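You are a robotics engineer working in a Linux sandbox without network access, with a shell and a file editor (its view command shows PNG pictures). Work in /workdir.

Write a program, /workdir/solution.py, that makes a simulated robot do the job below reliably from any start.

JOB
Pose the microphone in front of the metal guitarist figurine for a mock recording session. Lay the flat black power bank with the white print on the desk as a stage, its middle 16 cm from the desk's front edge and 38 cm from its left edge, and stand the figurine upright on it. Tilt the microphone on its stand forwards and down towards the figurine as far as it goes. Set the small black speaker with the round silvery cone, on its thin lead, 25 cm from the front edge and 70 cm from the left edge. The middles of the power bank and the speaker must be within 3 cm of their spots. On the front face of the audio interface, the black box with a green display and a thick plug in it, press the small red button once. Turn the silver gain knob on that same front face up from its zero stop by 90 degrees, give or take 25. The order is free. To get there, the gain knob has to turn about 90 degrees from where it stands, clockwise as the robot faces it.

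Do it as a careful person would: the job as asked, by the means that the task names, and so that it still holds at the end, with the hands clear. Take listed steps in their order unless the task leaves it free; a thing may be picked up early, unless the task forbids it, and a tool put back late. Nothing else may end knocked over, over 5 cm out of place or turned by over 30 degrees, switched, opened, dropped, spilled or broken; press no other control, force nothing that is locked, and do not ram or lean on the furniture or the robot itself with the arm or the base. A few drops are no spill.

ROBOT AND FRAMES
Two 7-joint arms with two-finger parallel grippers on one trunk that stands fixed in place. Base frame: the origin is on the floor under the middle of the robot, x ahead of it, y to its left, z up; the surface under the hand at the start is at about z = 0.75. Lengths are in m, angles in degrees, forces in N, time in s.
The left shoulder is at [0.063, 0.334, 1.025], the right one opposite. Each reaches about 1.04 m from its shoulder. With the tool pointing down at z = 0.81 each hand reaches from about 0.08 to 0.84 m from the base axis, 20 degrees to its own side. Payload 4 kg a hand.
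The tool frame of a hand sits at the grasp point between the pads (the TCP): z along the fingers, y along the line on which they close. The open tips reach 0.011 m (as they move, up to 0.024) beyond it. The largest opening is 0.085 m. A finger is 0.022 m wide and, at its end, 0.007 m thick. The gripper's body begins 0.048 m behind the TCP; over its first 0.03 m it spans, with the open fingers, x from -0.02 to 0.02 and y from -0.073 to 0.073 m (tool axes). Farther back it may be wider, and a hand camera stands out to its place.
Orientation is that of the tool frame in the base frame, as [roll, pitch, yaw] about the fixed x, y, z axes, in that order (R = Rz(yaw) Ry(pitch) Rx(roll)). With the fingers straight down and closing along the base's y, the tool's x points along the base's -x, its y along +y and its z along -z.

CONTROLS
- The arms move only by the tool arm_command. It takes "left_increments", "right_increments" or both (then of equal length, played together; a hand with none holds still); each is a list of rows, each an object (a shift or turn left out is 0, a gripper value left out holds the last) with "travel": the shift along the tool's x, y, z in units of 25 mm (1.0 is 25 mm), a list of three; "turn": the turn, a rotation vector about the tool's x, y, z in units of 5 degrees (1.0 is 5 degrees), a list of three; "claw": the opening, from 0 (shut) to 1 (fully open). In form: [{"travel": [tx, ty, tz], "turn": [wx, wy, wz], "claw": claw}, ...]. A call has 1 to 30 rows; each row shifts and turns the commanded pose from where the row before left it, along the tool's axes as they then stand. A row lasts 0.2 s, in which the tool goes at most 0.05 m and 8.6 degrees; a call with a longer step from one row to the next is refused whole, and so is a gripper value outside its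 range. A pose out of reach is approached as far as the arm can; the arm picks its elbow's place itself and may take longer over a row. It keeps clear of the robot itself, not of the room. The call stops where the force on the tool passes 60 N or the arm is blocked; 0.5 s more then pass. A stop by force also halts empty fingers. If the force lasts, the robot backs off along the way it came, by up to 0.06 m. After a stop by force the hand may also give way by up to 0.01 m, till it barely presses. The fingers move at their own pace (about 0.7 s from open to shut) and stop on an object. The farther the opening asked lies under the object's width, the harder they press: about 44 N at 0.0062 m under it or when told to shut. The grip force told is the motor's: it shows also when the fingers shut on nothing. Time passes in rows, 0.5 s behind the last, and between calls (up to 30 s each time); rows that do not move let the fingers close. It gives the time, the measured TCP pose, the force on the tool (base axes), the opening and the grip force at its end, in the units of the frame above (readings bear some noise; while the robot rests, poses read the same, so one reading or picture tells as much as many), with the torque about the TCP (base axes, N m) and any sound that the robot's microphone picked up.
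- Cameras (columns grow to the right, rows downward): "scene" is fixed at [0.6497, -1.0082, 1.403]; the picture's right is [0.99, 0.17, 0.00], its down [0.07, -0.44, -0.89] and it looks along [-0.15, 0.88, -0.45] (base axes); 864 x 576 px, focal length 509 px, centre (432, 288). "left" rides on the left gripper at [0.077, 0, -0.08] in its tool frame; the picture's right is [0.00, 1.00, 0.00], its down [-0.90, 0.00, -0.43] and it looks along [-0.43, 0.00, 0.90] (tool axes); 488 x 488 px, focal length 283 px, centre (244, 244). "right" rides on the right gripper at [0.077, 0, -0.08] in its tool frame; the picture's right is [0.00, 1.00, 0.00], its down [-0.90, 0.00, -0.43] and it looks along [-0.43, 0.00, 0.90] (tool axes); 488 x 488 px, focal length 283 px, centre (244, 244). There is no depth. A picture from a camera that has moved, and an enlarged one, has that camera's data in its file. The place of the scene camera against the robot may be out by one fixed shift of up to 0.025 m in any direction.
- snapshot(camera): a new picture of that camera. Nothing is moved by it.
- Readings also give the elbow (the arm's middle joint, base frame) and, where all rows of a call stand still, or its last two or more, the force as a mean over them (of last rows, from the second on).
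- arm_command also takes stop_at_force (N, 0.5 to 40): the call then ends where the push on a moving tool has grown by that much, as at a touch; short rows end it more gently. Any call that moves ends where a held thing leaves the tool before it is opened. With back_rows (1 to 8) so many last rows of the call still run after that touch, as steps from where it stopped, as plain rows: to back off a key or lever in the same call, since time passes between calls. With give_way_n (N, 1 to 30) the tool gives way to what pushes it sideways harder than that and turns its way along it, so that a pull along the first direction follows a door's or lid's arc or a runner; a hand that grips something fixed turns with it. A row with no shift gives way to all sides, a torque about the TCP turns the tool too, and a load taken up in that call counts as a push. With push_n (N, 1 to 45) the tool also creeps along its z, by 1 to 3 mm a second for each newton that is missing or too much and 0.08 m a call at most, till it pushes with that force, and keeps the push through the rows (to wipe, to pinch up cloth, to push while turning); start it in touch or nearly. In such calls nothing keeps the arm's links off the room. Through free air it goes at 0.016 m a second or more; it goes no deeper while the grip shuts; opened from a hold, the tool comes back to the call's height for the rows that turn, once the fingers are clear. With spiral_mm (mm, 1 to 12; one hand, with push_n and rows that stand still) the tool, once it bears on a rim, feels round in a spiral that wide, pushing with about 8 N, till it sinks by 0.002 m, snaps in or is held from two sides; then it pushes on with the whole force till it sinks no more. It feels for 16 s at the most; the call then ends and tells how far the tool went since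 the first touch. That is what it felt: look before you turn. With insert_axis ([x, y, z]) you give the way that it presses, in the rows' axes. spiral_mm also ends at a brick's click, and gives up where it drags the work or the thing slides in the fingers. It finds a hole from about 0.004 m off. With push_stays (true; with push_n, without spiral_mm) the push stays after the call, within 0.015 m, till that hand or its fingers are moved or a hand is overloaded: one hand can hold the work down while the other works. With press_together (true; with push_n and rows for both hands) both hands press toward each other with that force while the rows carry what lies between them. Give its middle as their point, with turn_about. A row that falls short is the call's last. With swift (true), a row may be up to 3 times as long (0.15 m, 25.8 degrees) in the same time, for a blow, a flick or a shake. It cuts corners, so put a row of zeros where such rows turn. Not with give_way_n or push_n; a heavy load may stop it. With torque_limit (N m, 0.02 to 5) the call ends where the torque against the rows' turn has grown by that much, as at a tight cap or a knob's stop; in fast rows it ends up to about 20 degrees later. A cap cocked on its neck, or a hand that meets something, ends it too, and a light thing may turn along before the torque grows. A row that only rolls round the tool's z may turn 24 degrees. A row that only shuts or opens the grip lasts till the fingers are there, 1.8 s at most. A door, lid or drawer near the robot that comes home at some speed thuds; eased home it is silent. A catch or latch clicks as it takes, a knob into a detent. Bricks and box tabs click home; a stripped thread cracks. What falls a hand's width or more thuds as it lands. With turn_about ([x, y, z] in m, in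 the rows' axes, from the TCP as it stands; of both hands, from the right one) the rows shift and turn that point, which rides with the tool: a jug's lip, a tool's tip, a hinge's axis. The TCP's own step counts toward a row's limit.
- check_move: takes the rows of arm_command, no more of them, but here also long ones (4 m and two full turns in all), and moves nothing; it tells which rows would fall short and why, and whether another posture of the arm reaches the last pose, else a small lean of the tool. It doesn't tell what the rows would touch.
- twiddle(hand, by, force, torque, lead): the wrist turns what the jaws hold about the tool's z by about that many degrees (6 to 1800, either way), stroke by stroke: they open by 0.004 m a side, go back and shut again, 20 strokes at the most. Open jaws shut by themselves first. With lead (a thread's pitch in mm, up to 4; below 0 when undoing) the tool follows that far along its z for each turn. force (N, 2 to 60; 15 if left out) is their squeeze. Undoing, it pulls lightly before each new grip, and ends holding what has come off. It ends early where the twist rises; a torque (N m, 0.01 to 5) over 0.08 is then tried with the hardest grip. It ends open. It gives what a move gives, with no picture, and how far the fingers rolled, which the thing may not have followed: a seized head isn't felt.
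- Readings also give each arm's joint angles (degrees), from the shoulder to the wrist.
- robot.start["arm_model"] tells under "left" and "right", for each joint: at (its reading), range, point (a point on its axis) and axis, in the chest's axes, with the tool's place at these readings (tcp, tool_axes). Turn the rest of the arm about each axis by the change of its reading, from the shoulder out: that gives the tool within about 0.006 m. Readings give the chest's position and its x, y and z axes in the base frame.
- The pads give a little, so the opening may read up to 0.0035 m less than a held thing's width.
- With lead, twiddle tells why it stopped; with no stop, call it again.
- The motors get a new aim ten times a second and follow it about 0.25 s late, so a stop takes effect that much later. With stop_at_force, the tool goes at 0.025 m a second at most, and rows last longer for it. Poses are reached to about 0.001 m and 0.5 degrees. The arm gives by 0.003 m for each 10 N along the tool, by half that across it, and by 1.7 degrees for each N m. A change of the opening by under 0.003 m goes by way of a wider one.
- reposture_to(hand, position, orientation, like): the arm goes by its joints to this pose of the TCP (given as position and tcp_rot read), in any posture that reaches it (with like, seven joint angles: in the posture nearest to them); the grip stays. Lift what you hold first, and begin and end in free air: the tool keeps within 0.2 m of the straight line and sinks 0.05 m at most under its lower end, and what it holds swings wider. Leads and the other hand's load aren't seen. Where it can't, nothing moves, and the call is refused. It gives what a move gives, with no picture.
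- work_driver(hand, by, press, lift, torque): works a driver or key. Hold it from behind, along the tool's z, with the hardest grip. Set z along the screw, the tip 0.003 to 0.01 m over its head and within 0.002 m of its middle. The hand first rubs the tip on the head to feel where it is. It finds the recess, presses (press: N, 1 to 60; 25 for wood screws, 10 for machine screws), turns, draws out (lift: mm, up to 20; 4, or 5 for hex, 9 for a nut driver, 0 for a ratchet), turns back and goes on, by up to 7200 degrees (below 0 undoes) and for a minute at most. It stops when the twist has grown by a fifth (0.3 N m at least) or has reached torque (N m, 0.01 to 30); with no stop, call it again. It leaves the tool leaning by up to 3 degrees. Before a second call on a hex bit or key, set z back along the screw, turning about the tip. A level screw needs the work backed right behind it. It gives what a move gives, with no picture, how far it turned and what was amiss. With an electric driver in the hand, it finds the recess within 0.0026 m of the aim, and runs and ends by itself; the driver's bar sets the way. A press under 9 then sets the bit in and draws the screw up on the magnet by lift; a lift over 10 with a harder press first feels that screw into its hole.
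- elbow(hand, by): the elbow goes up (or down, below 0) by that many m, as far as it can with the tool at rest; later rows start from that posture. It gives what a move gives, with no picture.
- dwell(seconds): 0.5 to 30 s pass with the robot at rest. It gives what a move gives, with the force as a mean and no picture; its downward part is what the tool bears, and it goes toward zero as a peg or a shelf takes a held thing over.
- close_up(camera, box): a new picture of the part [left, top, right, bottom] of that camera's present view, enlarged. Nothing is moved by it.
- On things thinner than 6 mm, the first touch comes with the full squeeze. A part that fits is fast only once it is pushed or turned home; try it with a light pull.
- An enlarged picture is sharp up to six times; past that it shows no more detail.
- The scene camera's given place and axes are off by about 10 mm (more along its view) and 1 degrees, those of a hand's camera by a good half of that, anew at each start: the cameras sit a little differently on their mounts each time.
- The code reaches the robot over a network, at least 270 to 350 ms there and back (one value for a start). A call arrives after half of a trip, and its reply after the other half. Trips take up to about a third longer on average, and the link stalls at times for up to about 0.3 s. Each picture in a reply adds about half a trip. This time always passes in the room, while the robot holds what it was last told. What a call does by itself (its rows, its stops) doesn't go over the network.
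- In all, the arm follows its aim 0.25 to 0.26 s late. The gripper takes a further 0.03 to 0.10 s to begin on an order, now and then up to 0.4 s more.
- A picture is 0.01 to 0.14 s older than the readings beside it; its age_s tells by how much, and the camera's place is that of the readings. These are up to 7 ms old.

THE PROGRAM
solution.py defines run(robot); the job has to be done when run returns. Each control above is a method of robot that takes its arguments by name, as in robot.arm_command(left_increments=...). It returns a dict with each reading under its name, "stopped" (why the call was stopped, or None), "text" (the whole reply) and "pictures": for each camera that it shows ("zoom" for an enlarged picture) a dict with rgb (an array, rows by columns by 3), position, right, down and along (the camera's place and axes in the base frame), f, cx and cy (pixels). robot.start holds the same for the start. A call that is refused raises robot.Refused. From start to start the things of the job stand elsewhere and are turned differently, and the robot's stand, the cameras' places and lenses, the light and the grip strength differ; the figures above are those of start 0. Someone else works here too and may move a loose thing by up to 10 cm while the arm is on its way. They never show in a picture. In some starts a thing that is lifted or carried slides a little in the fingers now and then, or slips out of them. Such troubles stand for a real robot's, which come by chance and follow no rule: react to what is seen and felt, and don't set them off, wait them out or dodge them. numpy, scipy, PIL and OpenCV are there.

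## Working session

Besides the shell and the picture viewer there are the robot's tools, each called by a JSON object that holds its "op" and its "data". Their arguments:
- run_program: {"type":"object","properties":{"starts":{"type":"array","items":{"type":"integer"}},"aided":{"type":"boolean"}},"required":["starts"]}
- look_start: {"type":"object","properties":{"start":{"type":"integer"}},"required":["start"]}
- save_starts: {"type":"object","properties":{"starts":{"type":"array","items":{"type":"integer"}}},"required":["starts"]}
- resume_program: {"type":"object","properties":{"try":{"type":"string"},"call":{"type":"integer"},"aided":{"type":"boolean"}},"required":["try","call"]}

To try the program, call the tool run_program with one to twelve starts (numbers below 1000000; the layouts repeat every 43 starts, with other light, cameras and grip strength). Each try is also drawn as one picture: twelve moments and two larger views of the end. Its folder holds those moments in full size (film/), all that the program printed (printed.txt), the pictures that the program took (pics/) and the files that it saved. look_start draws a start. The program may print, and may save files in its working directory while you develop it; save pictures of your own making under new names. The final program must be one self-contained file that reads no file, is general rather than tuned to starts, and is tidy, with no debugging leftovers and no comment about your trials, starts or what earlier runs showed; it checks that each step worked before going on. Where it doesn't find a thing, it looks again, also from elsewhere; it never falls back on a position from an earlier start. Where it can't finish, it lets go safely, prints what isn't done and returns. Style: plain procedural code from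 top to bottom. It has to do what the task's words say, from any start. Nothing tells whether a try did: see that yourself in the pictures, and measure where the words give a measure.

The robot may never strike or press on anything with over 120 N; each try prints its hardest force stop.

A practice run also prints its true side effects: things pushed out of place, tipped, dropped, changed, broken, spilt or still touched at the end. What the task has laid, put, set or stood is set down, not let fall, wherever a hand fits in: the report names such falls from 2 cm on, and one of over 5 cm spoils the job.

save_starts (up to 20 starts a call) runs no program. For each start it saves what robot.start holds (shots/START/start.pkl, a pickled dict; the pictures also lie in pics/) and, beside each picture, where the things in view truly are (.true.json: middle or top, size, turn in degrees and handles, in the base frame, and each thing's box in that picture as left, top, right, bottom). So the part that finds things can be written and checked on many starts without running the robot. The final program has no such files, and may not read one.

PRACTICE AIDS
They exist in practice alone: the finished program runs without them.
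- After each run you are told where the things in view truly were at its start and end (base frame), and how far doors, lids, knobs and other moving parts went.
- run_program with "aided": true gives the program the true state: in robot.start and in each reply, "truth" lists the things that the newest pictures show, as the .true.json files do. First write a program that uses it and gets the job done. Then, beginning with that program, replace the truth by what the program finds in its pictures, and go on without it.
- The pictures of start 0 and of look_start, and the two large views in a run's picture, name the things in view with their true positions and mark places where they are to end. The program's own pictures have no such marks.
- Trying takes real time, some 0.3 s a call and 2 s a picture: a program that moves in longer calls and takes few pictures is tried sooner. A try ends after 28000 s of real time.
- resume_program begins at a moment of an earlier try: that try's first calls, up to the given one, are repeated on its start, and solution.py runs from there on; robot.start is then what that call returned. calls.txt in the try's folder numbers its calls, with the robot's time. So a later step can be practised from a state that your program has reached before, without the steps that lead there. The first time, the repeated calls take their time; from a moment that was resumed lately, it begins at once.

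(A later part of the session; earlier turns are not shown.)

View /workdir/pics/a.png

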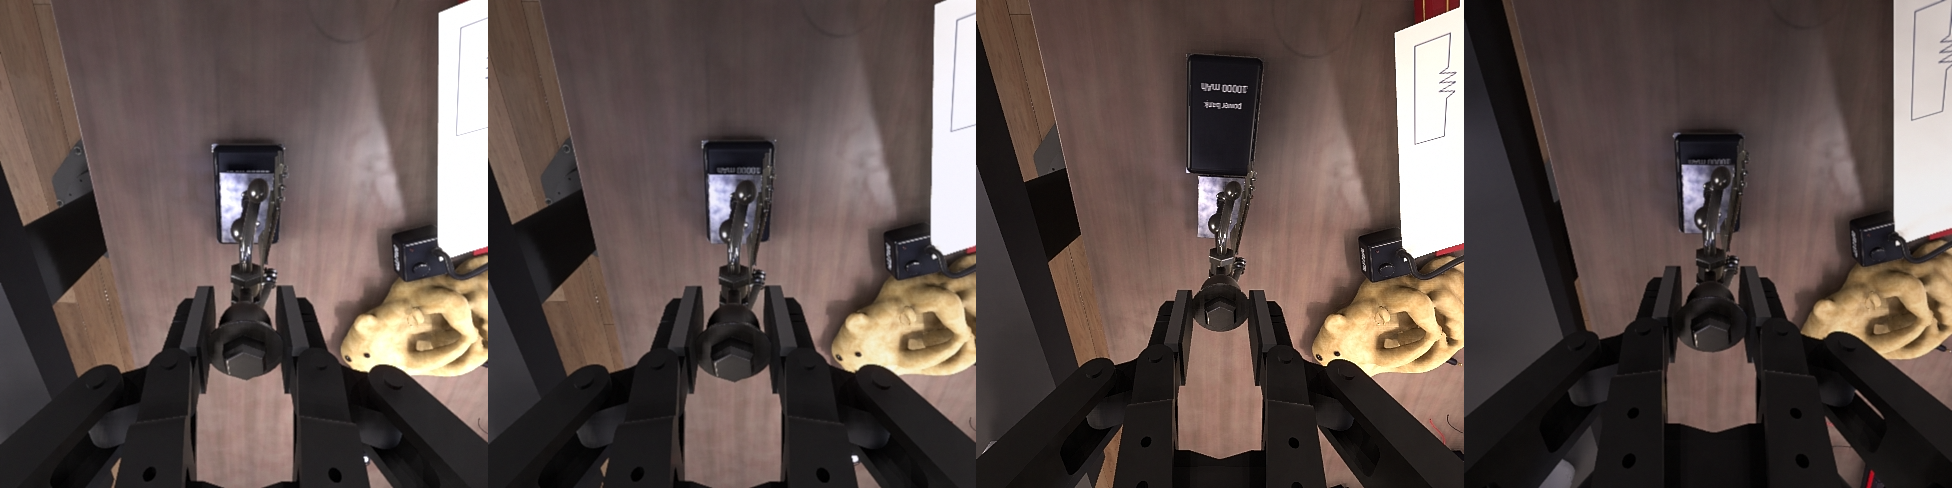

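```bash
cd /workdir/dev; sed -n 1,430p sol.py
```

```text
"""Sets the desk up for a mock recording session.

Things are found by fitting their outlines to the edges in the hand cameras' pictures.
A pose is [x, y, z, yaw] in the base frame, in metres and degrees; outlines are given in millimetres.
"""
import itertools

import cv2
import numpy as np
from scipy.optimize import least_squares
from scipy.spatial.transform import Rotation

X, Y, UP = np.eye(3)
DESK_Z = 0.75
STAGE_SPOT = (0.16, 0.38)       # from the desk's front edge, from its left edge
SPEAKER_SPOT = (0.25, 0.70)
TOLERANCE = 0.016
GAIN_TURN = 90
RAISED, LOWERED = 20, 65        # the microphone's tilt from the upright at its two stops

OPEN = 0.085
SQUEEZE = 0.012                 # an opening this far under a thing's width gives the full grip
CLEAR_Z = 1.0                   # from here up, the fingers pass over the figurine
REACH = 0.655                   # from the shoulder, at that height with the fingers down
SHOULDER = {'left': np.array([0.063, 0.334]), 'right': np.array([0.063, -0.334])}
CAMERA = np.array([0.077, 0, -0.08])
FINGER_EDGE = np.array([0.0095, 0, 0.023])      # the tip's edge that leads when the tool leans forwards
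GRIPPER_IN_PICTURE = np.array([[0, 355], [100, 280], [170, 280], [170, 370], [135, 420], [353, 420], [318, 370],
                               [318, 280], [388, 280], [488, 355], [488, 488], [0, 488]])
FAINT = 0.04                    # edges of less contrast than this count less
CLUTTER = 0.45                  # ground with a greater share of edges is not bare desk
LOOKOUT_Z = 1.12
LOOKOUTS = {'left': [(0.44, 0.08, 0), (0.48, 0.32, 0)],         # x, y, lean; a hand waits at its last one
            'right': [(0.44, -0.12, 0), (0.56, -0.40, 15)]}

reading = {}    # the robot's newest reply
aim = {}        # hand: commanded position and orientation
mount = {}      # hand: its camera's place from the TCP (camera axes) and the correction of its axes
places = {}     # name: pose, as last seen
progress = {}   # what a repeated step has to know of its earlier attempts


class Trouble(Exception):
    """A step did not work out."""


# ---------------------------------------------------------------- geometry

def turn(axis, degrees):
    return Rotation.from_rotvec(np.multiply.outer(degrees, axis), degrees=True).as_matrix()


def wrap(degrees, period=360):
    return (degrees + period / 2) % period - period / 2


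def apart(a, b):
    return np.linalg.norm(a[..., :2] - b[..., :2], axis=-1)


def world(pose, millimetres):
    """Points on a thing, in the base frame."""
    return pose[:3] + np.asarray(millimetres) / 1000 @ turn(UP, pose[3]).T


def on_desk(from_front, from_left, height=0.0):
    return world(places['desk'], np.array([from_front, -from_left, height]) * 1000)


def tool(heading=0, lean=0, roll=0):
    """Fingers down, then swung towards the heading by lean; at roll 0 the camera is on the far side."""
    return turn(UP, heading) @ turn(Y, -lean) @ turn(UP, roll) @ np.diag([1, -1, -1])


# ---------------------------------------------------------------- outlines
# A row holds a point, the way the edge runs there, and the radius by which the edge stands off the point.

def line(start, end, count, radius=0.0):
    way = np.subtract(end, start)
    points = start + np.outer((np.arange(count) + 0.5) / count, way)
    return np.c_[points, np.tile(way, (count, 1)), np.full(count, radius)] / 1000


def rod(start, end, count, radius):
    return np.vstack([line(start, end, count, radius), line(end, start, count, radius)])


def ring(centre, axis, count, radius):
    spokes = radius * turn(axis, np.arange(count) * 360 / count) @ Y
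    return np.c_[centre + spokes, np.cross(axis, spokes), np.zeros(count)] / 1000


def ball(centre, count, radius):
    slopes = np.degrees(np.arcsin(np.linspace(-0.98, 0.98, count)))
    ways = radius * turn(UP, np.arange(count) * 137.5) @ turn(Y, slopes) @ X
    return np.c_[np.tile(centre, (count, 1)), ways, np.full(count, radius)] / 1000


def rectangle(centre, length, width, count, radius=0.0):
    x, y = length / 2 - radius, width / 2 - radius
    corners = np.add(centre, [(x, y, 0), (-x, y, 0), (-x, -y, 0), (x, -y, 0)])
    return np.vstack([line(corners[i - 1], corners[i], count, radius) for i in range(4)])


def open_finger(side):
    pad, seam, back = side * 42.5, side * 43.7, side * 49.1
    return np.vstack([line((11, seam, -25), (11, seam, 7), 8), line((11, back, -25), (11, back, 7), 8),
                      line((-11, pad, -25), (-11, pad, 7), 8), line((-7, pad, 11), (7, pad, 11), 8),
                      line((11, seam, -26.2), (11, back, -26.2), 4), line((9.7, pad, 10), (9.7, back, 10), 4)])


def microphone_head(tilt):
    """The middle of the head, with the line from the swivel to it tilted forwards from the upright."""
    return 308 * UP + turn(Y, -tilt) @ (123 * UP)


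HEAD_RADIUS = 23.8
KNOB = np.array([-6, 0, 24.5])          # on the interface: x into its front face, y to the left
BUTTON = np.array([-5, -21.7, 24])
OUTLINES = {
    'fingers': [open_finger(1), open_finger(-1)],
    'power bank': [rectangle((0, 0, 9), 99.5, 66, 12, 10)],
    'speaker': [np.vstack([rectangle((0, 0, 15), 29, 30.5, 6), rectangle((0, 0, 1), 29, 30.5, 6)]),
                ring((0, -1.9, 15.8), UP, 36, 9)],
    'figurine': [rectangle((-2.8, 0, 2), 66.3, 46, 10), ring((0, 0, 170.5), UP, 32, 13.8),
                 np.vstack([rod((55, -12.8, 137.5), (0, -12.5, 86.6), 10, 2.5),
                            ball((45.4, -5.6, 120), 8, 5), ball((11.4, 1.6, 84.5), 8, 7.6)])],
    'interface': [np.vstack([line((3.7, -48, 47), (3.7, 55, 47), 10), line((1.1, -48, 44.2), (1.1, 55, 44.2), 10),
                             line((111.6, -48, 46), (111.6, 55, 46), 8), line((1, -48, 4.6), (1, 25, 4.6), 6)]),
                  np.vstack([line((5, -49.6, 40), (100, -49.6, 40), 10, 8), line((100, 57.1, 36.8), (5, 57.1, 36.8), 10, 9),
                             line((-1, -56.8, 12), (-1, -56.8, 36), 5), line((-1, 63.2, 12), (-1, 63.2, 36), 5)]),
                  np.vstack([ring((49, 23.9, 58), UP, 16, 11.5), ring((-12.1, 0, 24.9), X, 12, 7.6),
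                             rod((-2, 0, 24.5), (-11, 0, 24.5), 4, 7.4), ring((-4.1, -21.6, 24.6), X, 8, 3.8)])],
    'microphone': [ball(microphone_head(RAISED), 50, HEAD_RADIUS),
                   np.vstack([rod((0, 0, 168), (0, 0, 248), 15, 6.1), rod((0, 0, 50), (0, 0, 148), 10, 13)])],
}
LEAST_AGREEMENT = {'fingers': (0.3, 0.3), 'power bank': (0.35,), 'speaker': (0.08, 0.65), 'figurine': (0.1, 0.2, 0.08),
                   'interface': (0.4, 0.3, 0.2), 'microphone': (0.35, 0.25)}
BANK_THICKNESS = 0.02
# The TCP's height over a thing's foot to grip it and to look at it, its width, the opening to pass round it,
# and how high over the desk it is carried.
GRASPS = {'power bank': dict(height=0.021, view=0.25, width=0.066, opening=OPEN, lift=0.018),
          'figurine': dict(height=0.166, view=0.25, width=0.0275, opening=0.07, lift=0.038),
          'speaker': dict(height=0.027, view=0.14, width=0.031, opening=0.052, lift=0.015)}


# ---------------------------------------------------------------- pictures

def measured(hand):
    rotation = Rotation.from_euler('xyz', reading[hand + '_tcp_rot'], degrees=True)
    return np.array(reading[hand + '_position']), rotation.as_matrix()


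def edge_field(rgb, free, blur):
    """Each pixel's edge direction as a doubled angle, whatever the contrast, and whether the pixel counts."""
    image = cv2.GaussianBlur(np.sqrt(rgb.astype(np.float32) / 255 + 0.03), (0, 0), blur)
    gy, gx = np.gradient(image, axis=(0, 1))
    xx, yy, xy = (gx * gx).sum(2), (gy * gy).sum(2), (gx * gy).sum(2)
    power = xx + yy + 1e-9
    norm = np.sqrt(power * (cv2.dilate(power, np.ones((3, 3))) + (FAINT / blur) ** 2))
    return np.dstack([(xx - yy) / norm, 2 * xy / norm, np.ones_like(xx)]) * free[..., None]


def with_edges(view, free):
    return dict(view, free=free, soft=edge_field(view['rgb'], free, 1.8), sharp=edge_field(view['rgb'], free, 0.8))


def make_view(hand, picture, enlarged=False):
    free = np.ones(picture['rgb'].shape[:2], np.uint8)
    if not enlarged:
        cv2.fillPoly(free, [GRIPPER_IN_PICTURE], 0)
    axes = Rotation.from_matrix(np.c_[picture['right'], picture['down'], picture['along']]).as_matrix()
    tcp, orientation = measured(hand)
    return with_edges(dict(hand=hand, rgb=picture['rgb'], tcp=tcp, tool=orientation, given_axes=axes,
                           f=float(picture['f']), centre=np.float32([picture['cx'], picture['cy']]) - 0.5), free)


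def mounted(view):
    """The view with its camera's calibrated place and axes."""
    offset, correction = mount[view['hand']]
    axes = view['given_axes'] @ correction
    return dict(view, axes=axes, eye=view['tcp'] + axes @ offset)


def snap(robot, hand):
    reading.update(robot.snapshot(camera=hand))
    aim[hand] = measured(hand)
    return make_view(hand, reading['pictures'][hand])


def look(robot, hand):
    return mounted(snap(robot, hand))


def enlarge(robot, view, point, half):
    u, v = np.clip(pixels(view, point), half, len(view['rgb']) - half).astype(int).tolist()
    reading.update(robot.close_up(camera=view['hand'], box=[u - half, v - half, u + half, v + half]))
    return mounted(make_view(view['hand'], reading['pictures']['zoom'], enlarged=True))


def pixels(view, points):
    local = (points - view['eye']) @ view['axes']
    return local[..., :2] / np.maximum(local[..., 2:], 1e-3) * view['f'] + view['centre']


def colours(view, points):
    """The colours at a list of points; NaN where they are not in the picture."""
    image = np.where(view['free'][..., None], np.float32(view['rgb']), np.nan)
    at = np.float32(pixels(view, points))[None]
    return cv2.remap(image, at, None, cv2.INTER_LINEAR, borderValue=[np.nan] * 3)[0]


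# ---------------------------------------------------------------- fitting outlines

def evidence(views, outline, poses, field):
    """For each pose, the outline's fit to the edges summed over the pictures, and in how many of them it lies."""
    poses, outline = np.atleast_2d(poses), np.float32(outline)
    spins = np.float32(turn(UP, poses[:, 3]))
    total = seen = 0
    for view in views:
        into = np.float32(view['axes'].T) @ spins
        origins = np.float32((poses[:, :3] - view['eye']) @ view['axes'])
        x, y, z = (into @ outline[:, :3].T + origins[..., None]).swapaxes(0, 1)
        u, v, w = (into @ outline[:, 3:6].T).swapaxes(0, 1)
        a, b, c = y * w - z * v, z * u - x * w, x * v - y * u       # square to the edge and to the line of sight
        across = a * a + b * b + 1e-18
        out = outline[:, 6] / np.sqrt(across + c * c)
        scale = view['f'] / np.maximum(z + out * c, 1e-3)
        edges = cv2.remap(view[field], (x + out * a) * scale + view['centre'][0],
                          (y + out * b) * scale + view['centre'][1], cv2.INTER_LINEAR)
        total = total + ((edges[..., 0] * (a * a - b * b) + edges[..., 1] * 2 * a * b) / across).mean(1)
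        seen = seen + edges[..., 2].mean(1)
    return total, np.maximum(seen, 0.8)


def agreement(views, outline, poses, field='sharp'):
    """For each pose, how well the outline lies on the pictures' edges: 1 at best, about 0 by chance."""
    return np.divide(*evidence(views, outline, poses, field))


def certainty(views, outline, poses, field='sharp'):
    """The agreement, counting for more where several pictures share it."""
    total, seen = evidence(views, outline, poses, field)
    return total / np.sqrt(seen)


def stands_free(views, poses):
    """For each pose, whether the desk round it is mostly bare."""
    around = poses[:, None, :3] + ring((0, 0, 0), UP, 24, 75)[:, :3]
    edges = np.hstack([cv2.remap(view['soft'], np.float32(pixels(view, around)), None, cv2.INTER_LINEAR) for view in views])
    return np.hypot(edges[..., 0], edges[..., 1]).sum(1) < CLUTTER * edges[..., 2].sum(1)


def refine(views, outline, pose, spread):
    random = np.random.default_rng(0)
    for shrink in 0.7 ** np.arange(8):
        poses = np.vstack([pose, pose + random.normal(size=(300, 4)) * spread * shrink])
        pose = poses[agreement(views, outline, poses).argmax()]
    return pose


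def grid(middle, reach, step):
    """Poses that reach so far to each side of a middle pose, one row for each place."""
    ticks = [np.arange(-(r // s), r // s + 1) * s if r else [0] for r, s in zip(reach, step)]
    return middle + np.stack(np.meshgrid(*ticks), -1).reshape(-1, len(ticks[3]), 4)


def candidates(views, outline, poses, step, count):
    """The best fitting of the poses that are not neighbours, each refined."""
    poses, sparse = poses.reshape(-1, 4), outline[::max(1, len(outline) // 40)]
    scores = np.hstack([[]] + [certainty(views, sparse, poses[i:i + 2000], 'soft') for i in range(0, len(poses), 2000)])
    found = []
    while len(found) < count and np.isfinite(scores).any():
        best = poses[scores.argmax()]
        found.append(refine(views, outline, best, 0.6 * np.array(step)))
        scores[(abs(poses - best) <= 2.5 * np.array(step)).all(1)] = -np.inf
    return found


def brightness(view, pose, outline, percentile=50):
    greys = colours(view, world(pose, outline[:, :3] * 1000)).mean(1)
    return np.nanpercentile(greys, percentile) if np.isfinite(greys).mean() > 0.5 else np.nan


def looks_right(view, name, pose):
    """Whether the colours suit the thing."""
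    if name == 'power bank':
        top, around = rectangle((0, 0, 20), 84, 54, 8), rectangle((0, 0, 0), 140, 106, 8)
        return brightness(view, pose, top) < 0.7 * brightness(view, pose, around, 30)
    if name == 'speaker':
        cone, case = ring((0, -1.9, 16), UP, 8, 4), ring((0, -1.9, 16), UP, 16, 12)
        return brightness(view, pose, cone) > 1.8 * brightness(view, pose, case)
    if name == 'interface':
        display = list(itertools.product([0], range(-13, 9), range(33, 42)))
        red, green, _ = colours(view, world(pose, display)).T
        return np.mean(green > 1.2 * red + 2) > 0.07
    return True


def best_pose(views, name, poses, step):
    """The thing's pose, searched for among those of a grid, or None. Each part of its outline has to show."""
    parts = OUTLINES[name]
    poses = [pose for pose in candidates(views, np.vstack(parts), poses, step, 16)
             if all(agreement(views, part, pose)[0] > least for part, least in zip(parts, LEAST_AGREEMENT[name]))
             and any(looks_right(view, name, pose) for view in views)]
    return max(poses, key=lambda pose: sum(certainty(views, part, pose)[0] for part in parts), default=None)


def find(views, name, middle, reach, step):
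    return best_pose(views, name, grid(middle, reach, step), step)


# ---------------------------------------------------------------- moving

def follow(robot, hand, poses, step=0.04, **options):
    """Moves the tool through the poses. Returns whether a touch that was asked for ended the move."""
    rows = []
    position, orientation = aim[hand]
    for target, facing in poses:
        swing = Rotation.from_matrix(orientation.T @ facing).as_rotvec(degrees=True)
        count = int(max(np.linalg.norm(target - position) / step, np.linalg.norm(swing) / 8)) + 1
        for _ in range(count):
            travel = orientation.T @ (target - position) / count
            rows.append({'travel': (travel / 0.025).tolist(), 'turn': (swing / count / 5).tolist()})
            orientation = orientation @ Rotation.from_rotvec(swing / count, degrees=True).as_matrix()
        position = target
    for i in range(0, len(rows), 30):
        reading.update(robot.arm_command(**{hand + '_increments': rows[i:i + 30]}, **options))
        if reading['stopped']:
            aim[hand] = measured(hand)
            if 'stop_at_force' in options and 'force' in reading['stopped']:
                return True
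            raise Trouble(reading['stopped'])
    if np.linalg.norm(measured(hand)[0] - position) > 0.02 + 0.001 * force(hand):
        aim[hand] = measured(hand)
        raise Trouble(f'the {hand} hand fell short')
    aim[hand] = position, orientation
    return False


def move(robot, hand, position, orientation=None, **options):
    orientation = aim[hand][1] if orientation is None else orientation
    return follow(robot, hand, [(np.array(position, float), orientation)], **options)


def settle(robot, hand):
    """Makes up for what the last move has left between the tool and its aim."""
    position, orientation = aim[hand]
    if np.linalg.norm(position - measured(hand)[0]) > 0.0012:
        aim[hand] = measured(hand)[0], orientation
        move(robot, hand, position)


def force(hand):
    return np.linalg.norm(reading[hand + '_contact_force'])


def claw(robot, hand, opening):
    reading.update(robot.arm_command(**{hand + '_increments': [{'claw': opening / OPEN}]}))
    return reading[hand + '_width']


def above(hand, point):
    """The nearest place over a point that the hand reaches at the clear height."""
    way = point[:2] - SHOULDER[hand]
    return np.r_[SHOULDER[hand] + way * min(1, REACH / np.linalg.norm(way)), CLEAR_Z]


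def rise(robot, hand):
    position = aim[hand][0]
    if position[2] < CLEAR_Z - 0.005:
        move(robot, hand, position + min(0.065, CLEAR_Z - position[2]) * UP, step=0.02)
        move(robot, hand, above(hand, position))


def go_to_lookout(robot, hand, index=-1, ahead=0):
    x, y, lean = LOOKOUTS[hand][index]
    rise(robot, hand)
    move(robot, hand, (x + 0.05 * ahead, y - 0.05 * ahead, LOOKOUT_Z), tool(0, lean + 14 * ahead))


def go_home(robot, hand):
    """Takes the hand up and back to where it waits, open and with the elbow high."""
    rise(robot, hand)
    move(robot, hand, aim[hand][0], tool(bearing(hand, aim[hand][0])))
    go_to_lookout(robot, hand)
    reading.update(robot.elbow(hand=hand, by=0.1))
    claw(robot, hand, OPEN)


# ---------------------------------------------------------------- cameras and desk

def camera_offset(views):
    """The camera's place from the TCP in its own axes, from where the open fingers show."""
    in_tool = [with_edges(dict(view, eye=CAMERA, axes=view['tool'].T @ view['given_axes']), np.ones_like(view['free']))
               for view in views]
    shift = find(in_tool, 'fingers', np.zeros(4), (0.027, 0.027, 0.03, 0), (0.0015, 0.0015, 0.0015, 0))
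    if shift is None:
        raise Trouble('a hand camera does not show the fingers')
    return np.mean([(CAMERA - shift[:3]) @ view['axes'] for view in in_tool], axis=0)


def calibrate(views):
    """Finds how each hand camera sits: the lines of sight to a detail in two pictures have to meet."""
    offsets = {hand: camera_offset([view for view in views if view['hand'] == hand]) for hand in SHOULDER}
    sift = cv2.SIFT_create(contrastThreshold=0.02, enable_precise_upscale=True)
    rays, details, pairs = [], [], []
    for view in views:
        points, described = sift.detectAndCompute(view['rgb'], cv2.erode(view['free'], np.ones((25, 25))))
        rays.append(np.c_[(cv2.KeyPoint_convert(points) - view['centre']) / view['f'], np.ones(len(points))])
        details.append(described)
    for i, j in itertools.combinations(range(len(views)), 2):
        matches = [a for a, b in cv2.BFMatcher().knnMatch(details[i], details[j], k=2) if a.distance < 0.7 * b.distance]
        if len(matches) > 5 and apart(views[i]['tcp'], views[j]['tcp']) > 0.05:
            pairs.append((i, j, rays[i][[m.queryIdx for m in matches]], rays[j][[m.trainIdx for m in matches]]))

    def misses(tilts):
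        for hand, tilt in zip(SHOULDER, tilts.reshape(2, 3)):
            mount[hand] = offsets[hand], Rotation.from_rotvec(tilt).as_matrix()
        placed, gaps = [mounted(view) for view in views], [30 * tilts]
        for i, j, first, second in pairs:
            normals = np.cross(placed[j]['eye'] - placed[i]['eye'], first @ placed[i]['axes'].T)
            gaps.append(placed[j]['f'] * (normals @ placed[j]['axes'] * second).sum(1) / np.linalg.norm(normals, axis=1))
        return np.concatenate(gaps)

    tilts = np.zeros(6)
    for tolerance in (3, 0.6):
        tilts = least_squares(misses, tilts, loss='cauchy', f_scale=tolerance, x_scale=0.01).x
    misses(tilts)
```

```bash
cd /workdir/dev; sed -n 430,900p sol.py
```

```text
def first_edge(views, pieces, start, way):
    """Shifts a line from the start pose along a way until all its pieces lie on an edge."""
    poses = start + np.outer(np.arange(0, 0.65, 0.001), np.r_[turn(UP, start[3]) @ way, 0])
    scores = np.array([agreement(views, piece, poses) for piece in pieces])
    whole = np.flatnonzero((scores.min(0) > 0.15) & (scores.mean(0) > 0.28))
    if not len(whole):
        raise Trouble("an edge of the desk is not in sight")
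    return poses[whole[0] + scores.mean(0)[whole[0]:whole[0] + 6].argmax()]


def desk_corner(views):
    """The pose of the desk's front left corner."""
    front = line((0, -400, 0), (0, 400, 0), 60)
    step = (0.002, 0, 0, 0.5)
    lines = candidates(views, front, grid((0.25, 0, DESK_Z, 0), (0.2, 0, 0, 12), step), step, 8)
    lines = [pose for pose in lines if agreement(views, front, pose)[0] > 0.35]
    if not lines:
        raise Trouble("the desk's front edge is not in sight")
    pose = max(lines, key=lambda pose: pose[0])
    return first_edge(views, np.split(line((20, 0, 0), (230, 0, 0), 45), 3), pose + [0, 0.2, 0, 0], Y)


def get_bearings(robot):
    views = [] if aim else [make_view(hand, robot.start['pictures'][hand]) for hand in SHOULDER]
    for hand, side in (('left', 1), ('right', -1)):
        aim[hand] = measured(hand)
        move(robot, hand, (0.46, 0.3 * side, 1.15), tool(0, 0, -90 * side))
        views.append(snap(robot, hand))
    views += lookout_views(robot, ahead=0 if len(views) > 2 else 1)
    calibrate(views)
    views = [mounted(view) for view in views]
    places['desk'] = desk_corner(views)


def lookout_views(robot, ahead):
    views = []
    for hand in LOOKOUTS:
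        for index in range(len(LOOKOUTS[hand])):
            go_to_lookout(robot, hand, index, ahead)
            views.append(snap(robot, hand))
    return views


def locate(views, name):
    """Searches the bare desk for a thing; the figurine may stand on the power bank too."""
    step = {'power bank': (0.006, 0.006, 0, 16), 'figurine': (0.004, 0.004, 0, 18), 'speaker': (0.004, 0.004, 0, 60)}[name]
    poses = grid(np.r_[on_desk(0.28, 0.64), 0], (0.28, 0.55, 0, 90 if name == 'power bank' else 180), step)
    poses = np.vstack([some[stands_free(views, some[:, 0])] for some in np.array_split(poses, 4)])
    if name == 'figurine' and places['power bank'] is not None:
        poses = np.vstack([poses, grid(top_of(places['power bank']), (0.05, 0.05, 0, 180), step)])
    return best_pose(views, name, poses, step)


def survey(robot):
    """Looks over the desk for the loose things, and again from elsewhere if one is missing."""
    views, missing = [], list(GRASPS)
    for ahead in (0, 1):
        views += [mounted(view) for view in lookout_views(robot, ahead)]
        for name in missing:
            places[name] = locate(views, name)
        missing = [name for name in missing if places[name] is None]
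        if not missing:
            return


# ---------------------------------------------------------------- power bank, figurine and speaker

def top_of(bank):
    """The pose in which the figurine stands on the power bank, facing the back of the desk."""
    return np.r_[bank[:2], bank[2] + BANK_THICKNESS, 90 + wrap(bank[3] - 90, 180)]


def bearing(hand, point):
    x, y = point[:2] - SHOULDER[hand]
    return np.degrees(np.arctan2(y, x))


def plan_route(hand, name, goal, roll=None):
    """The poses of the thing's foot on its way to the goal, each with the tool's roll for its yaw."""
    start = places[name]
    first, last = bearing(hand, start), bearing(hand, goal)
    rolls = first + wrap(start[3] - first + np.array([0, 180])) if roll is None else [roll]
    period = 360 if name == 'figurine' else 180
    swings = [0] if name == 'speaker' else wrap(goal[3] - start[3], period) + np.array([-period, 0, period])
    roll, swing = min(itertools.product(rolls, swings),
                      key=lambda way: max(abs(way[0] - first), abs(way[0] + way[1] - last)) + 0.3 * abs(way[1]))
    count = int(max(apart(start, goal) / 0.018, abs(swing) / 7)) + 2
    return np.linspace(np.r_[start[:3], roll], np.r_[goal[:3], roll + swing], count)


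def room_beside(route, figurine):
    """The least gap between the figurine and the hand, camera included, on a route low over the desk."""
    limbs = [(72, -12, 0), (52, -12, 0), (52, 2, 0), (-50, -12, 0)]
    rim = world(figurine, limbs + [(x, y, 0) for x in (30, -3, -36) for y in (23, 0, -23)])
    local = ((rim - route[:, None, :3]) @ turn(UP, route[:, 3]))[..., :2]
    boxes = [((0, 0), (0.02, 0.075)), ((0.022, 0), (0.083, 0.048))]
    return min(np.linalg.norm(np.maximum(abs(local - middle) - half, 0), axis=-1).min() for middle, half in boxes)


def parking_place(route):
    """The nearest free place for the figurine that is clear of the route and in the left hand's reach."""
    figurine, speaker = places['figurine'], places['speaker']
    spots = [np.r_[on_desk(u, v), figurine[3]] for u in np.arange(0.07, 0.21, 0.015) for v in np.arange(0.12, 1, 0.015)]
    spots = [spot for spot in spots if 0.3 < apart(spot, SHOULDER['left']) < REACH - 0.01
             and room_beside(route, spot) > 0.04 and (speaker is None or apart(spot, speaker) > 0.09)]
    if not spots:
        raise Trouble('there is no free place for the figurine')
    return min(spots, key=lambda spot: apart(spot, figurine))


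def grasp_pose(hand, name, pose, height):
    """Fingers down over a pose of a route; they lean outwards just enough to reach a far thing."""
    heading = bearing(hand, places[name])
    excess = np.clip(apart(places[name], SHOULDER[hand]) - 0.68, 0, 0.13)
    return pose[:3] + height * UP, tool(heading, np.degrees(np.arcsin(excess / 0.31)), pose[3] - heading)


def check_place(robot, hand, name):
    """Takes a close look at a thing, which has to be about where it was last seen."""
    seen = find([look(robot, hand)], name, places[name], (0.06, 0.06, 0, 180), (0.002, 0.002, 0, 10))
    if seen is None or apart(seen, places[name]) > 0.012:
        raise Trouble(f'the {name} is not where it was')
    places[name] = seen


def pick(robot, hand, name, pose):
    """Grips the thing at the first pose of a route. Returns the tool's roll, as set by looks on the way down."""
    grasp = GRASPS[name]
    move(robot, hand, above(hand, pose), tool((bearing(hand, pose) + pose[3]) / 2))
    for height in (grasp['view'], grasp['height'] + 0.035):
        move(robot, hand, *grasp_pose(hand, name, pose, height), step=0.03)
        check_place(robot, hand, name)
        pose = np.r_[places[name][:3], pose[3] + wrap(places[name][3] - pose[3], 180)]
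    claw(robot, hand, grasp['opening'])
    move(robot, hand, *grasp_pose(hand, name, pose, height))
    if move(robot, hand, *grasp_pose(hand, name, pose, grasp['height']), step=0.005, stop_at_force=6):
        raise Trouble(f'the fingers met something beside the {name}')
    settle(robot, hand)
    if abs(claw(robot, hand, grasp['width'] - SQUEEZE) - grasp['width']) > 0.004:
        raise Trouble(f'the {name} is not between the fingers')
    return pose[3]


def holds(hand, name):
    return reading[hand + '_width'] > GRASPS[name]['width'] - SQUEEZE + 0.002


def take_along(robot, hand, name, poses, step=0.04):
    follow(robot, hand, poses, step)
    if not holds(hand, name):
        raise Trouble(f'the {name} slipped out')


def set_down(robot, hand, name):
    """Lowers what the hand still holds until it touches."""
    if holds(hand, name):
        x, y, _ = aim[hand][0]
        move(robot, hand, (x, y, DESK_Z + GRASPS[name]['height'] - 0.005), step=0.002, stop_at_force=4)


def bring(robot, hand, name, route):
    """Takes the held thing along the route, low over the desk, or back if the stage has gone from under it."""
    grasp = GRASPS[name]
    poses = [grasp_pose(hand, name, pose, DESK_Z - pose[2] + grasp['height'] + grasp['lift']) for pose in route]
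    try:
        take_along(robot, hand, name, poses[:1], step=0.01)
        take_along(robot, hand, name, poses[1:])
        if route[-1, 2] > DESK_Z + 0.01:
            try:
                check_place(robot, hand, 'power bank')
            except Trouble:
                take_along(robot, hand, name, poses[::-1])
                raise
        take_along(robot, hand, name, poses[-1:])
        settle(robot, hand)
    finally:
        set_down(robot, hand, name)


def carry(robot, name, goal):
    """Moves a thing to its goal, or half way if the left hand does not reach it. The figurine makes way first."""
    start = places[name]
    hand = 'right' if name == 'speaker' else 'left'
    if hand == 'left' and apart(start, SHOULDER[hand]) > REACH:
        hand, goal = 'right', np.r_[(start[:2] + goal[:2]) / 2, DESK_Z, start[3]]
    route = plan_route(hand, name, goal)
    if name != 'figurine' and places['figurine'] is not None and room_beside(route, places['figurine']) < 0.02:
        return carry(robot, 'figurine', parking_place(route))
    try:
        roll = pick(robot, hand, name, route[0])
        bring(robot, hand, name, plan_route(hand, name, goal, roll))
    finally:
        claw(robot, hand, GRASPS[name]['opening'])
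        go_home(robot, hand)


def misplaced():
    """The loose things that were not seen at their goals, each with its goal."""
    bank = places['power bank']
    goals = {'power bank': np.r_[on_desk(*STAGE_SPOT), 90], 'figurine': None,
             'speaker': np.r_[on_desk(*SPEAKER_SPOT), 0]}
    if bank is not None and apart(bank, goals['power bank']) < TOLERANCE:
        goals['figurine'] = top_of(bank)
    return {name: goal for name, goal in goals.items()
            if goal is None or places[name] is None or np.linalg.norm((places[name] - goal)[:3]) > TOLERANCE}


def arrange_things(robot):
    for _ in range(6):
        survey(robot)
        jobs = [(name, goal) for name, goal in misplaced().items() if goal is not None and places[name] is not None]
        if not jobs:
            break
        carry(robot, *jobs[0])
    if misplaced():
        raise Trouble('not seen in place: ' + ', '.join(misplaced()))


# ---------------------------------------------------------------- audio interface

def at_panel(point, twist=0.0):
    """The tool pose with the fingers' leading edge at a point of the interface, twisted about the knob's axis.

    The tool leans forwards no more than the reach calls for, which keeps the wrist bent and steady."""
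    pose = places['interface']
    knob, spin = world(pose, KNOB), turn(turn(UP, pose[3]) @ X, twist)
    orientation = tool(pose[3], np.interp(apart(knob, SHOULDER['right']), (0.8, 0.98), (31, 48)))
    return knob + spin @ (world(pose, point) - knob - orientation @ FINGER_EDGE), spin @ orientation


def look_at_panel(robot):
    """Draws back to look at the interface. Returns an enlarged view of its knob and button."""
    move(robot, 'right', *at_panel(KNOB + (-90, 0, 80)), step=0.025)
    view = look(robot, 'right')
    views = [enlarge(robot, view, world(places['interface'], (20, 3, 35)), 115)]
    pose = find(views, 'interface', places['interface'], (0.024, 0.024, 0, 12), (0.002, 0.002, 0, 3))
    if pose is None:
        raise Trouble('the interface is not where it was')
    places['interface'] = pose
    return enlarge(robot, view, world(pose, (KNOB + BUTTON) / 2), 42)


def locate_interface(robot):
    views = []
    for from_left in (0.72, 0.9, 0.6):
        move(robot, 'right', on_desk(0.38, from_left, 0.3), tool(0, 34))
        views.append(look(robot, 'right'))
        pose = find(views, 'interface', np.r_[on_desk(0.58, 0.7), 0], (0.25, 0.4, 0, 48), (0.005, 0.005, 0, 8))
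        if pose is not None:
            places['interface'] = pose
            return
    raise Trouble('the interface is not in sight')


def leave_panel(robot):
    position, orientation = aim['right']
    if position[2] < CLEAR_Z:
        move(robot, 'right', position - 0.04 * orientation[:, 2], step=0.01)
        move(robot, 'right', np.r_[position[:2] - 0.15 * orientation[:2, 2], CLEAR_Z + 0.04])
    go_to_lookout(robot, 'right')
    claw(robot, 'right', OPEN)


def pointer_angle(view):
    """Where the white line on the knob points, clockwise from straight up."""
    pose, middle = places['interface'], KNOB - 7.2 * X
    angles = np.arange(0, 360, 2)
    shifts = list(itertools.product([0], np.arange(-1.5, 1.6, 0.25), np.arange(-3, 3.1, 0.5)))
    poses = np.c_[world(pose, shifts), np.full(len(shifts), pose[3])]
    scores = [agreement([view], rod(middle + 2.3 * way, middle + 6.3 * way, 8, 0.6), poses, 'soft').max()
              for way in turn(X, angles) @ UP]
    return angles[np.argmax(scores)]


def twist_knob(robot, degrees):
    """Turns the knob in short strokes, as the desk leaves the hand little room to swing."""
    grip = KNOB + (1, 0, 1)
    strokes = int(np.ceil(abs(degrees) / 31))
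    twists = 8 + np.linspace(-0.5, 0.5, 7) * degrees / strokes
    claw(robot, 'right', 0.024)
    move(robot, 'right', *at_panel(grip - 18 * X, twists[0]), step=0.015)
    settle(robot, 'right')
    if move(robot, 'right', *at_panel(grip, twists[0]), step=0.003, stop_at_force=4):
        raise Trouble('the fingers met something beside the knob')
    for _ in range(strokes):
        settle(robot, 'right')
        try:
            if abs(claw(robot, 'right', 0.012) - 0.015) > 0.002:
                raise Trouble('the knob is not between the fingers')
            follow(robot, 'right', [at_panel(grip, twist) for twist in twists[1:]])
        finally:
            claw(robot, 'right', 0.023)
        follow(robot, 'right', [at_panel(grip, twist) for twist in twists[-2::-1]])
    move(robot, 'right', *at_panel(grip - 18 * X, twists[0]), step=0.006)


def turn_gain_up(robot):
    try:
        locate_interface(robot)
        for _ in range(4):
            pointer = pointer_angle(look_at_panel(robot))
            missing = wrap(progress.setdefault('zero', pointer) + GAIN_TURN - pointer)
            if abs(missing) < 14:
                return
            twist_knob(robot, missing)
        raise Trouble('the knob does not follow the fingers')
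    finally:
        leave_panel(robot)


def button_is_lit(view):
    return brightness(view, places['interface'], ring(BUTTON + X, X, 12, 1.5)) > 110


def push_button(robot):
    """Pushes only until the button clicks, as the light box would slide away."""
    claw(robot, 'right', 0)
    for gap in (15, 4):
        move(robot, 'right', *at_panel(BUTTON - gap * X), step=gap / 1000)
        settle(robot, 'right')
    for depth in np.arange(1.8, 7):
        move(robot, 'right', *at_panel(BUTTON + depth * X), step=0.003)
        if 'click' in reading['text']:
            break
    move(robot, 'right', *at_panel(BUTTON - 12 * X))
    robot.dwell(seconds=2)      # the light is slow to come on


def press_button(robot):
    try:
        locate_interface(robot)
        lit = button_is_lit(look_at_panel(robot))
        if lit == progress.setdefault('lit', lit):
            push_button(robot)
            if button_is_lit(look_at_panel(robot)) == lit:
                raise Trouble("the button's light has not changed")
    finally:
        leave_panel(robot)


# ---------------------------------------------------------------- microphone

def at_head(tilt, back=0.0):
    """The tool pose in which the upper of the open fingers lies on the microphone's head."""
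    pose = places['microphone']
    orientation = tool(pose[3], 39 + 0.3 * tilt, -90)
    return world(pose, microphone_head(tilt)) + orientation @ (0, 0.019, 0.01 - back), orientation


def locate_microphone(robot):
    views = []
    for from_left in (0.58, 0.42, 0.7):
        move(robot, 'left', on_desk(0.3, from_left, 0.43), tool(0, 50, -90))
        views.append(look(robot, 'left'))
        pose = find(views, 'microphone', np.r_[on_desk(0.55, 0.42), 0], (0.17, 0.3, 0, 60), (0.003, 0.003, 0, 10))
        if pose is not None and len(views) > 1:
            break
    else:
        raise Trouble('the microphone is not in sight')
    move(robot, 'left', world(pose, microphone_head(RAISED)) + (-0.08, 0.08, 0.07), tool(-20, 45))
    views.append(look(robot, 'left'))
    pose = find(views, 'microphone', pose, (0.03, 0.03, 0, 30), (0.002, 0.002, 0, 3))
    if pose is None:
        raise Trouble('the microphone is not where it was')
    places['microphone'] = pose


def head_tilt(robot):
    """Looks at the microphone from just outside its swing."""
    move(robot, 'left', *at_head(40, 0.12))
    views, tilts = [look(robot, 'left')], np.arange(0, 90)
    scores = [agreement(views, ball(microphone_head(tilt), 50, HEAD_RADIUS), places['microphone'], 'soft')[0]
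              for tilt in tilts]
    if max(scores) < 0.15:
        raise Trouble("the microphone's head is not in sight")
    return tilts[np.argmax(scores)]


def push_head_down(robot, start):
    """Draws the head along its arc until it stays behind while the force grows."""
    tilt = start - 8
    move(robot, 'left', *at_head(tilt, 0.09))
    try:
        move(robot, 'left', *at_head(tilt), step=0.02)
        for tilt in range(start, LOWERED + 25, 2):
            before = measured('left')[0]
            move(robot, 'left', *at_head(tilt), step=0.006)
            stalled = np.linalg.norm(measured('left')[0] - before) < 0.0015
            if force('left') > (33 if stalled else 42):
                return
        raise Trouble('the microphone did not come to a stop')
    finally:
        tilt = min(tilt, LOWERED) - 8
        follow(robot, 'left', [at_head(tilt), at_head(tilt, 0.09)], step=0.015)


def tilt_microphone(robot):
    try:
        rise(robot, 'left')
        if 'microphone' not in places:
            locate_microphone(robot)
        push_head_down(robot, head_tilt(robot))
        if head_tilt(robot) < LOWERED - 4:
            raise Trouble('the microphone is not all the way down')
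    finally:
        go_to_lookout(robot, 'left', 0)
        go_to_lookout(robot, 'left')


# ---------------------------------------------------------------- the job

def attempt(robot, step):
    """Tries a step up to four times. Returns what went wrong the last time, or None once it has worked."""
    for _ in range(4):
        try:
            return step(robot)
        except (Trouble, robot.Refused) as error:
            trouble = f"{step.__name__.replace('_', ' ')}: {error}"
            print('Trouble in', trouble)
    return trouble


def run(robot):
    for record in (reading, aim, mount, places, progress):
        record.clear()
    reading.update(robot.start)
    if attempt(robot, get_bearings):
        print('Not done: the whole job, for the desk was not found.')
        return
    steps = (arrange_things, turn_gain_up, press_button, tilt_microphone, arrange_things)
    troubles = {step: attempt(robot, step) for step in steps}
    for trouble in filter(None, troubles.values()):
        print('Not done:', trouble)
    if not any(troubles.values()):
        print('The job is done.')
```

```bash
cd /workdir/dev; ls; cat debug.py; cat mk.sh; cat ed.py; cat dv3.py; cat pm.py; ls /workdir /workdir/runs 2>/dev/null | head -60
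```

```text
aided.py
b5.py
cal.pkl
cal0.py
cal1.py
cal2.pkl
core.py
debug.py
dv.py
dv2.py
dv3.py
e1.py
e2.py
e3.py
e4.py
e5.py
ed.py
ev.py
f1.py
f10.py
f11.py
f12.py
f13.py
f14.py
f2.py
f3.py
f4.py
f5.py
f6.py
f7.py
f8.py
f9.py
g1.py
g2.py
h1.py
h2.py
h3.py
h4.py
h5.py
i7.py
i8.py
lib.py
m5.py
mk.sh
mont.py
pm.py
sol.py
sol_old.py
tri.py
x0.npy
x_btn.py
x_fig.py
x_mnt.py
x_par.py
xb1.py
xb2.py
xb3.py
xb4.py


# ================= development wrapper =================
import inspect, pickle, time
_run, _find = run, find
_log = open('log.txt', 'w')
_n = [0, 0]
def L(*a): print(*a, file=_log, flush=True)
def _who(): return '/'.join([f.function for f in inspect.stack(0)[2:] if f.function in globals() and f.function not in ('run', 'attempt', 'move', 'follow', 'snap', 'look')][:2][::-1])
def _brief(r):
    out = []
    for t in r.get('truth', []):
        if t['name'] in ('power bank', 'guitarist figurine', 'small speaker'): out.append(f"{t['name'][0]}{t['centre']}{t['yaw']:.0f}/{t['tilt']}".replace(' ', ''))
        if t['name'] in ('microphone', 'gain knob', 'phantom power button'): out.append(f"{t['name'][:2]}{t['now']}")
    return ' '.join(out)
def find(views, name, middle, reach, step, *a, **k):
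    t = time.time(); p = _find(views, name, middle, reach, step, *a, **k)
    L('   FIND', name, len(views), None if p is None else (p.round(4).tolist(), [round(float(agreement(views, q, p)[0]), 2) for q in OUTLINES[name]]), '%.1fs' % (time.time() - t))
    return p
def _traced(f):
    def g(*a, **k):
        r = f(*a, **k); L('   ', f.__name__.upper(), np.round(np.float64(r), 4).tolist() if r is not None else r); return r
    g.__name__ = f.__name__
    return g
for _f in ('pointer_angle', 'button_glow', 'button_is_lit', 'head_tilt', 'desk_corner', 'parking_place'):
    if _f in globals(): globals()[_f] = _traced(globals()[_f])
class _Robot:
    def __init__(s, r): s.r = r; s.start = r.start; s.Refused = r.Refused; s.last = ''
    def __getattr__(s, name):
        def call(**k):
            r = getattr(s.r, name)(**k); _n[0] += 1
            h = k.get('camera') or k.get('hand') or ('left' if 'left_increments' in k else 'right')
            if name in ('snapshot', 'close_up'):
                fn = '%03d_%s.pkl' % (_n[0], _who().replace('/', '-'))
                pickle.dump(dict(pic=r['pictures']['zoom' if name == 'close_up' else h], hand=h, state={a: b for a, b in {**reading, **r}.items() if a != 'pictures'}, places=dict(places), mount=dict(mount)), open(fn, 'wb'))
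                L(_n[0], 'PIC', fn)
            else:
                b = _brief(r)
                L(_n[0], f"{r['clock']:.0f}", _who(), h[0], r[h + '_position'], 'F', r[h + '_contact_force'], 'w', r[h + '_width'], 'q', np.round(r[h + '_joint angles']).astype(int).tolist(), 'e', np.round(r[h + '_elbow'], 2).tolist(), b if b != s.last else '', r['stopped'] or '', [l for l in r['text'].split('\n') if not l.startswith(('left', 'right', 'chest', 'clock', 'stopped'))] or '')
                s.last = b
            return {a: b for a, b in r.items() if a != 'truth'}
        return call
def run(robot):
    for h in SHOULDER:
        if h in robot.start.get('pictures', {}):
            pickle.dump(dict(pic=robot.start['pictures'][h], hand=h, state={a: b for a, b in robot.start.items() if a != 'pictures'}), open('000_start%s.pkl' % h, 'wb'))
    _run(_Robot(robot))
cd /workdir; cat dev/sol.py dev/debug.py "$@" > solution.py; python3 -m py_compile solution.py
class Ed:
    def __init__(s,f='/workdir/dev/sol.py'): s.f=f; s.s=open(f).read()
    def __call__(s,a,b):
        assert s.s.count(a)==1,(s.s.count(a),a)
        s.s=s.s.replace(a,b); open(s.f,'w').write(s.s)
    def fn(s,name,new):
        import re
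        m=re.search(r'^def %s\(.*?(?=^\n\n|\Z)'%name,s.s,re.S|re.M); assert m,name
        s.s=s.s[:m.start()]+(new.strip('\n')+'\n' if new else '')+s.s[m.end()+(0 if new else 2):]; open(s.f,'w').write(s.s)
rep=Ed()
import pickle,glob,sys,time,re
sys.path.insert(0,'/workdir/dev')
import sol
from sol import *
from dv import crop,sheet,truth
np.set_printoptions(suppress=True,linewidth=220,precision=3)
KEY={'p':'power bank','g':'figurine','s':'speaker'}
def load(f,mnt=None):
    d=pickle.load(open(f,'rb')); reading.update(d['state'])
    v=make_view(d['hand'],d['pic'],d['pic']['f']>320)
    v['T']={t['name']:t for t in d['state'].get('truth',[])}; v['n']=f.split('/')[-1][:-4]; v['places']=d.get('places')
    mount.update(mnt or d['mount'])
    return mounted(v)
def parts(V,name,p): return np.array([agreement(V,q,p)[0] for q in OUTLINES[name]])
def surveys(run):
    F=sorted(glob.glob(run+'/*survey-lookout_views.pkl')); out=[]; i=0
    n=[int(f.split('/')[-1][:3]) for f in F]
    H=[pickle.load(open(f,'rb'))['hand'][0] for f in F]
    while i+3<len(F):
        if H[i:i+4]==list('llrr'): out.append(F[i:i+4]); i+=4
        else: i+=1
    return out
def alltruth(V):
    T={}; [T.update(v['T']) for v in V]; return {'T':T}
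import sys,pickle,glob
from PIL import Image
out, cols = sys.argv[1], int(sys.argv[2])
size=None
args=sys.argv[3:]
if args[0].isdigit(): size=int(args[0]); args=args[1:]
ims=[Image.fromarray(pickle.load(open(f,'rb'))['pic']['rgb']) for f in args]
if size: ims=[i.resize((size,size),Image.LANCZOS) for i in ims]
w=max(i.width for i in ims); h=max(i.height for i in ims)
W=Image.new('RGB',(w*cols,h*((len(ims)+cols-1)//cols)))
for k,i in enumerate(ims): W.paste(i,(w*(k%cols),h*(k//cols)))
W.save('/workdir/pics/'+out)
/workdir:
__pycache__
dev
pics
runs
shots
solution.py
start0

/workdir/runs:
002_start0
003_start0
004_start0
005_start0
006_start0
007_start4
008_start0
008_start1
008_start11
008_start15
008_start18
008_start2
008_start3
008_start5
008_start6
008_start7
008_start8
008_start9
009_start1
009_start11
009_start5
010_start5
011_start5
012_start5
013_start5
014_start132
014_start53
014_start55
014_start56
014_start57
014_start59
014_start60
014_start62
014_start86
014_start92
015_start0
015_start11
015_start13
015_start18
015_start6
016_start0
016_start1
016_start10
016_start11
016_start12
016_start2
016_start3
016_start4
016_start6
016_start7
```

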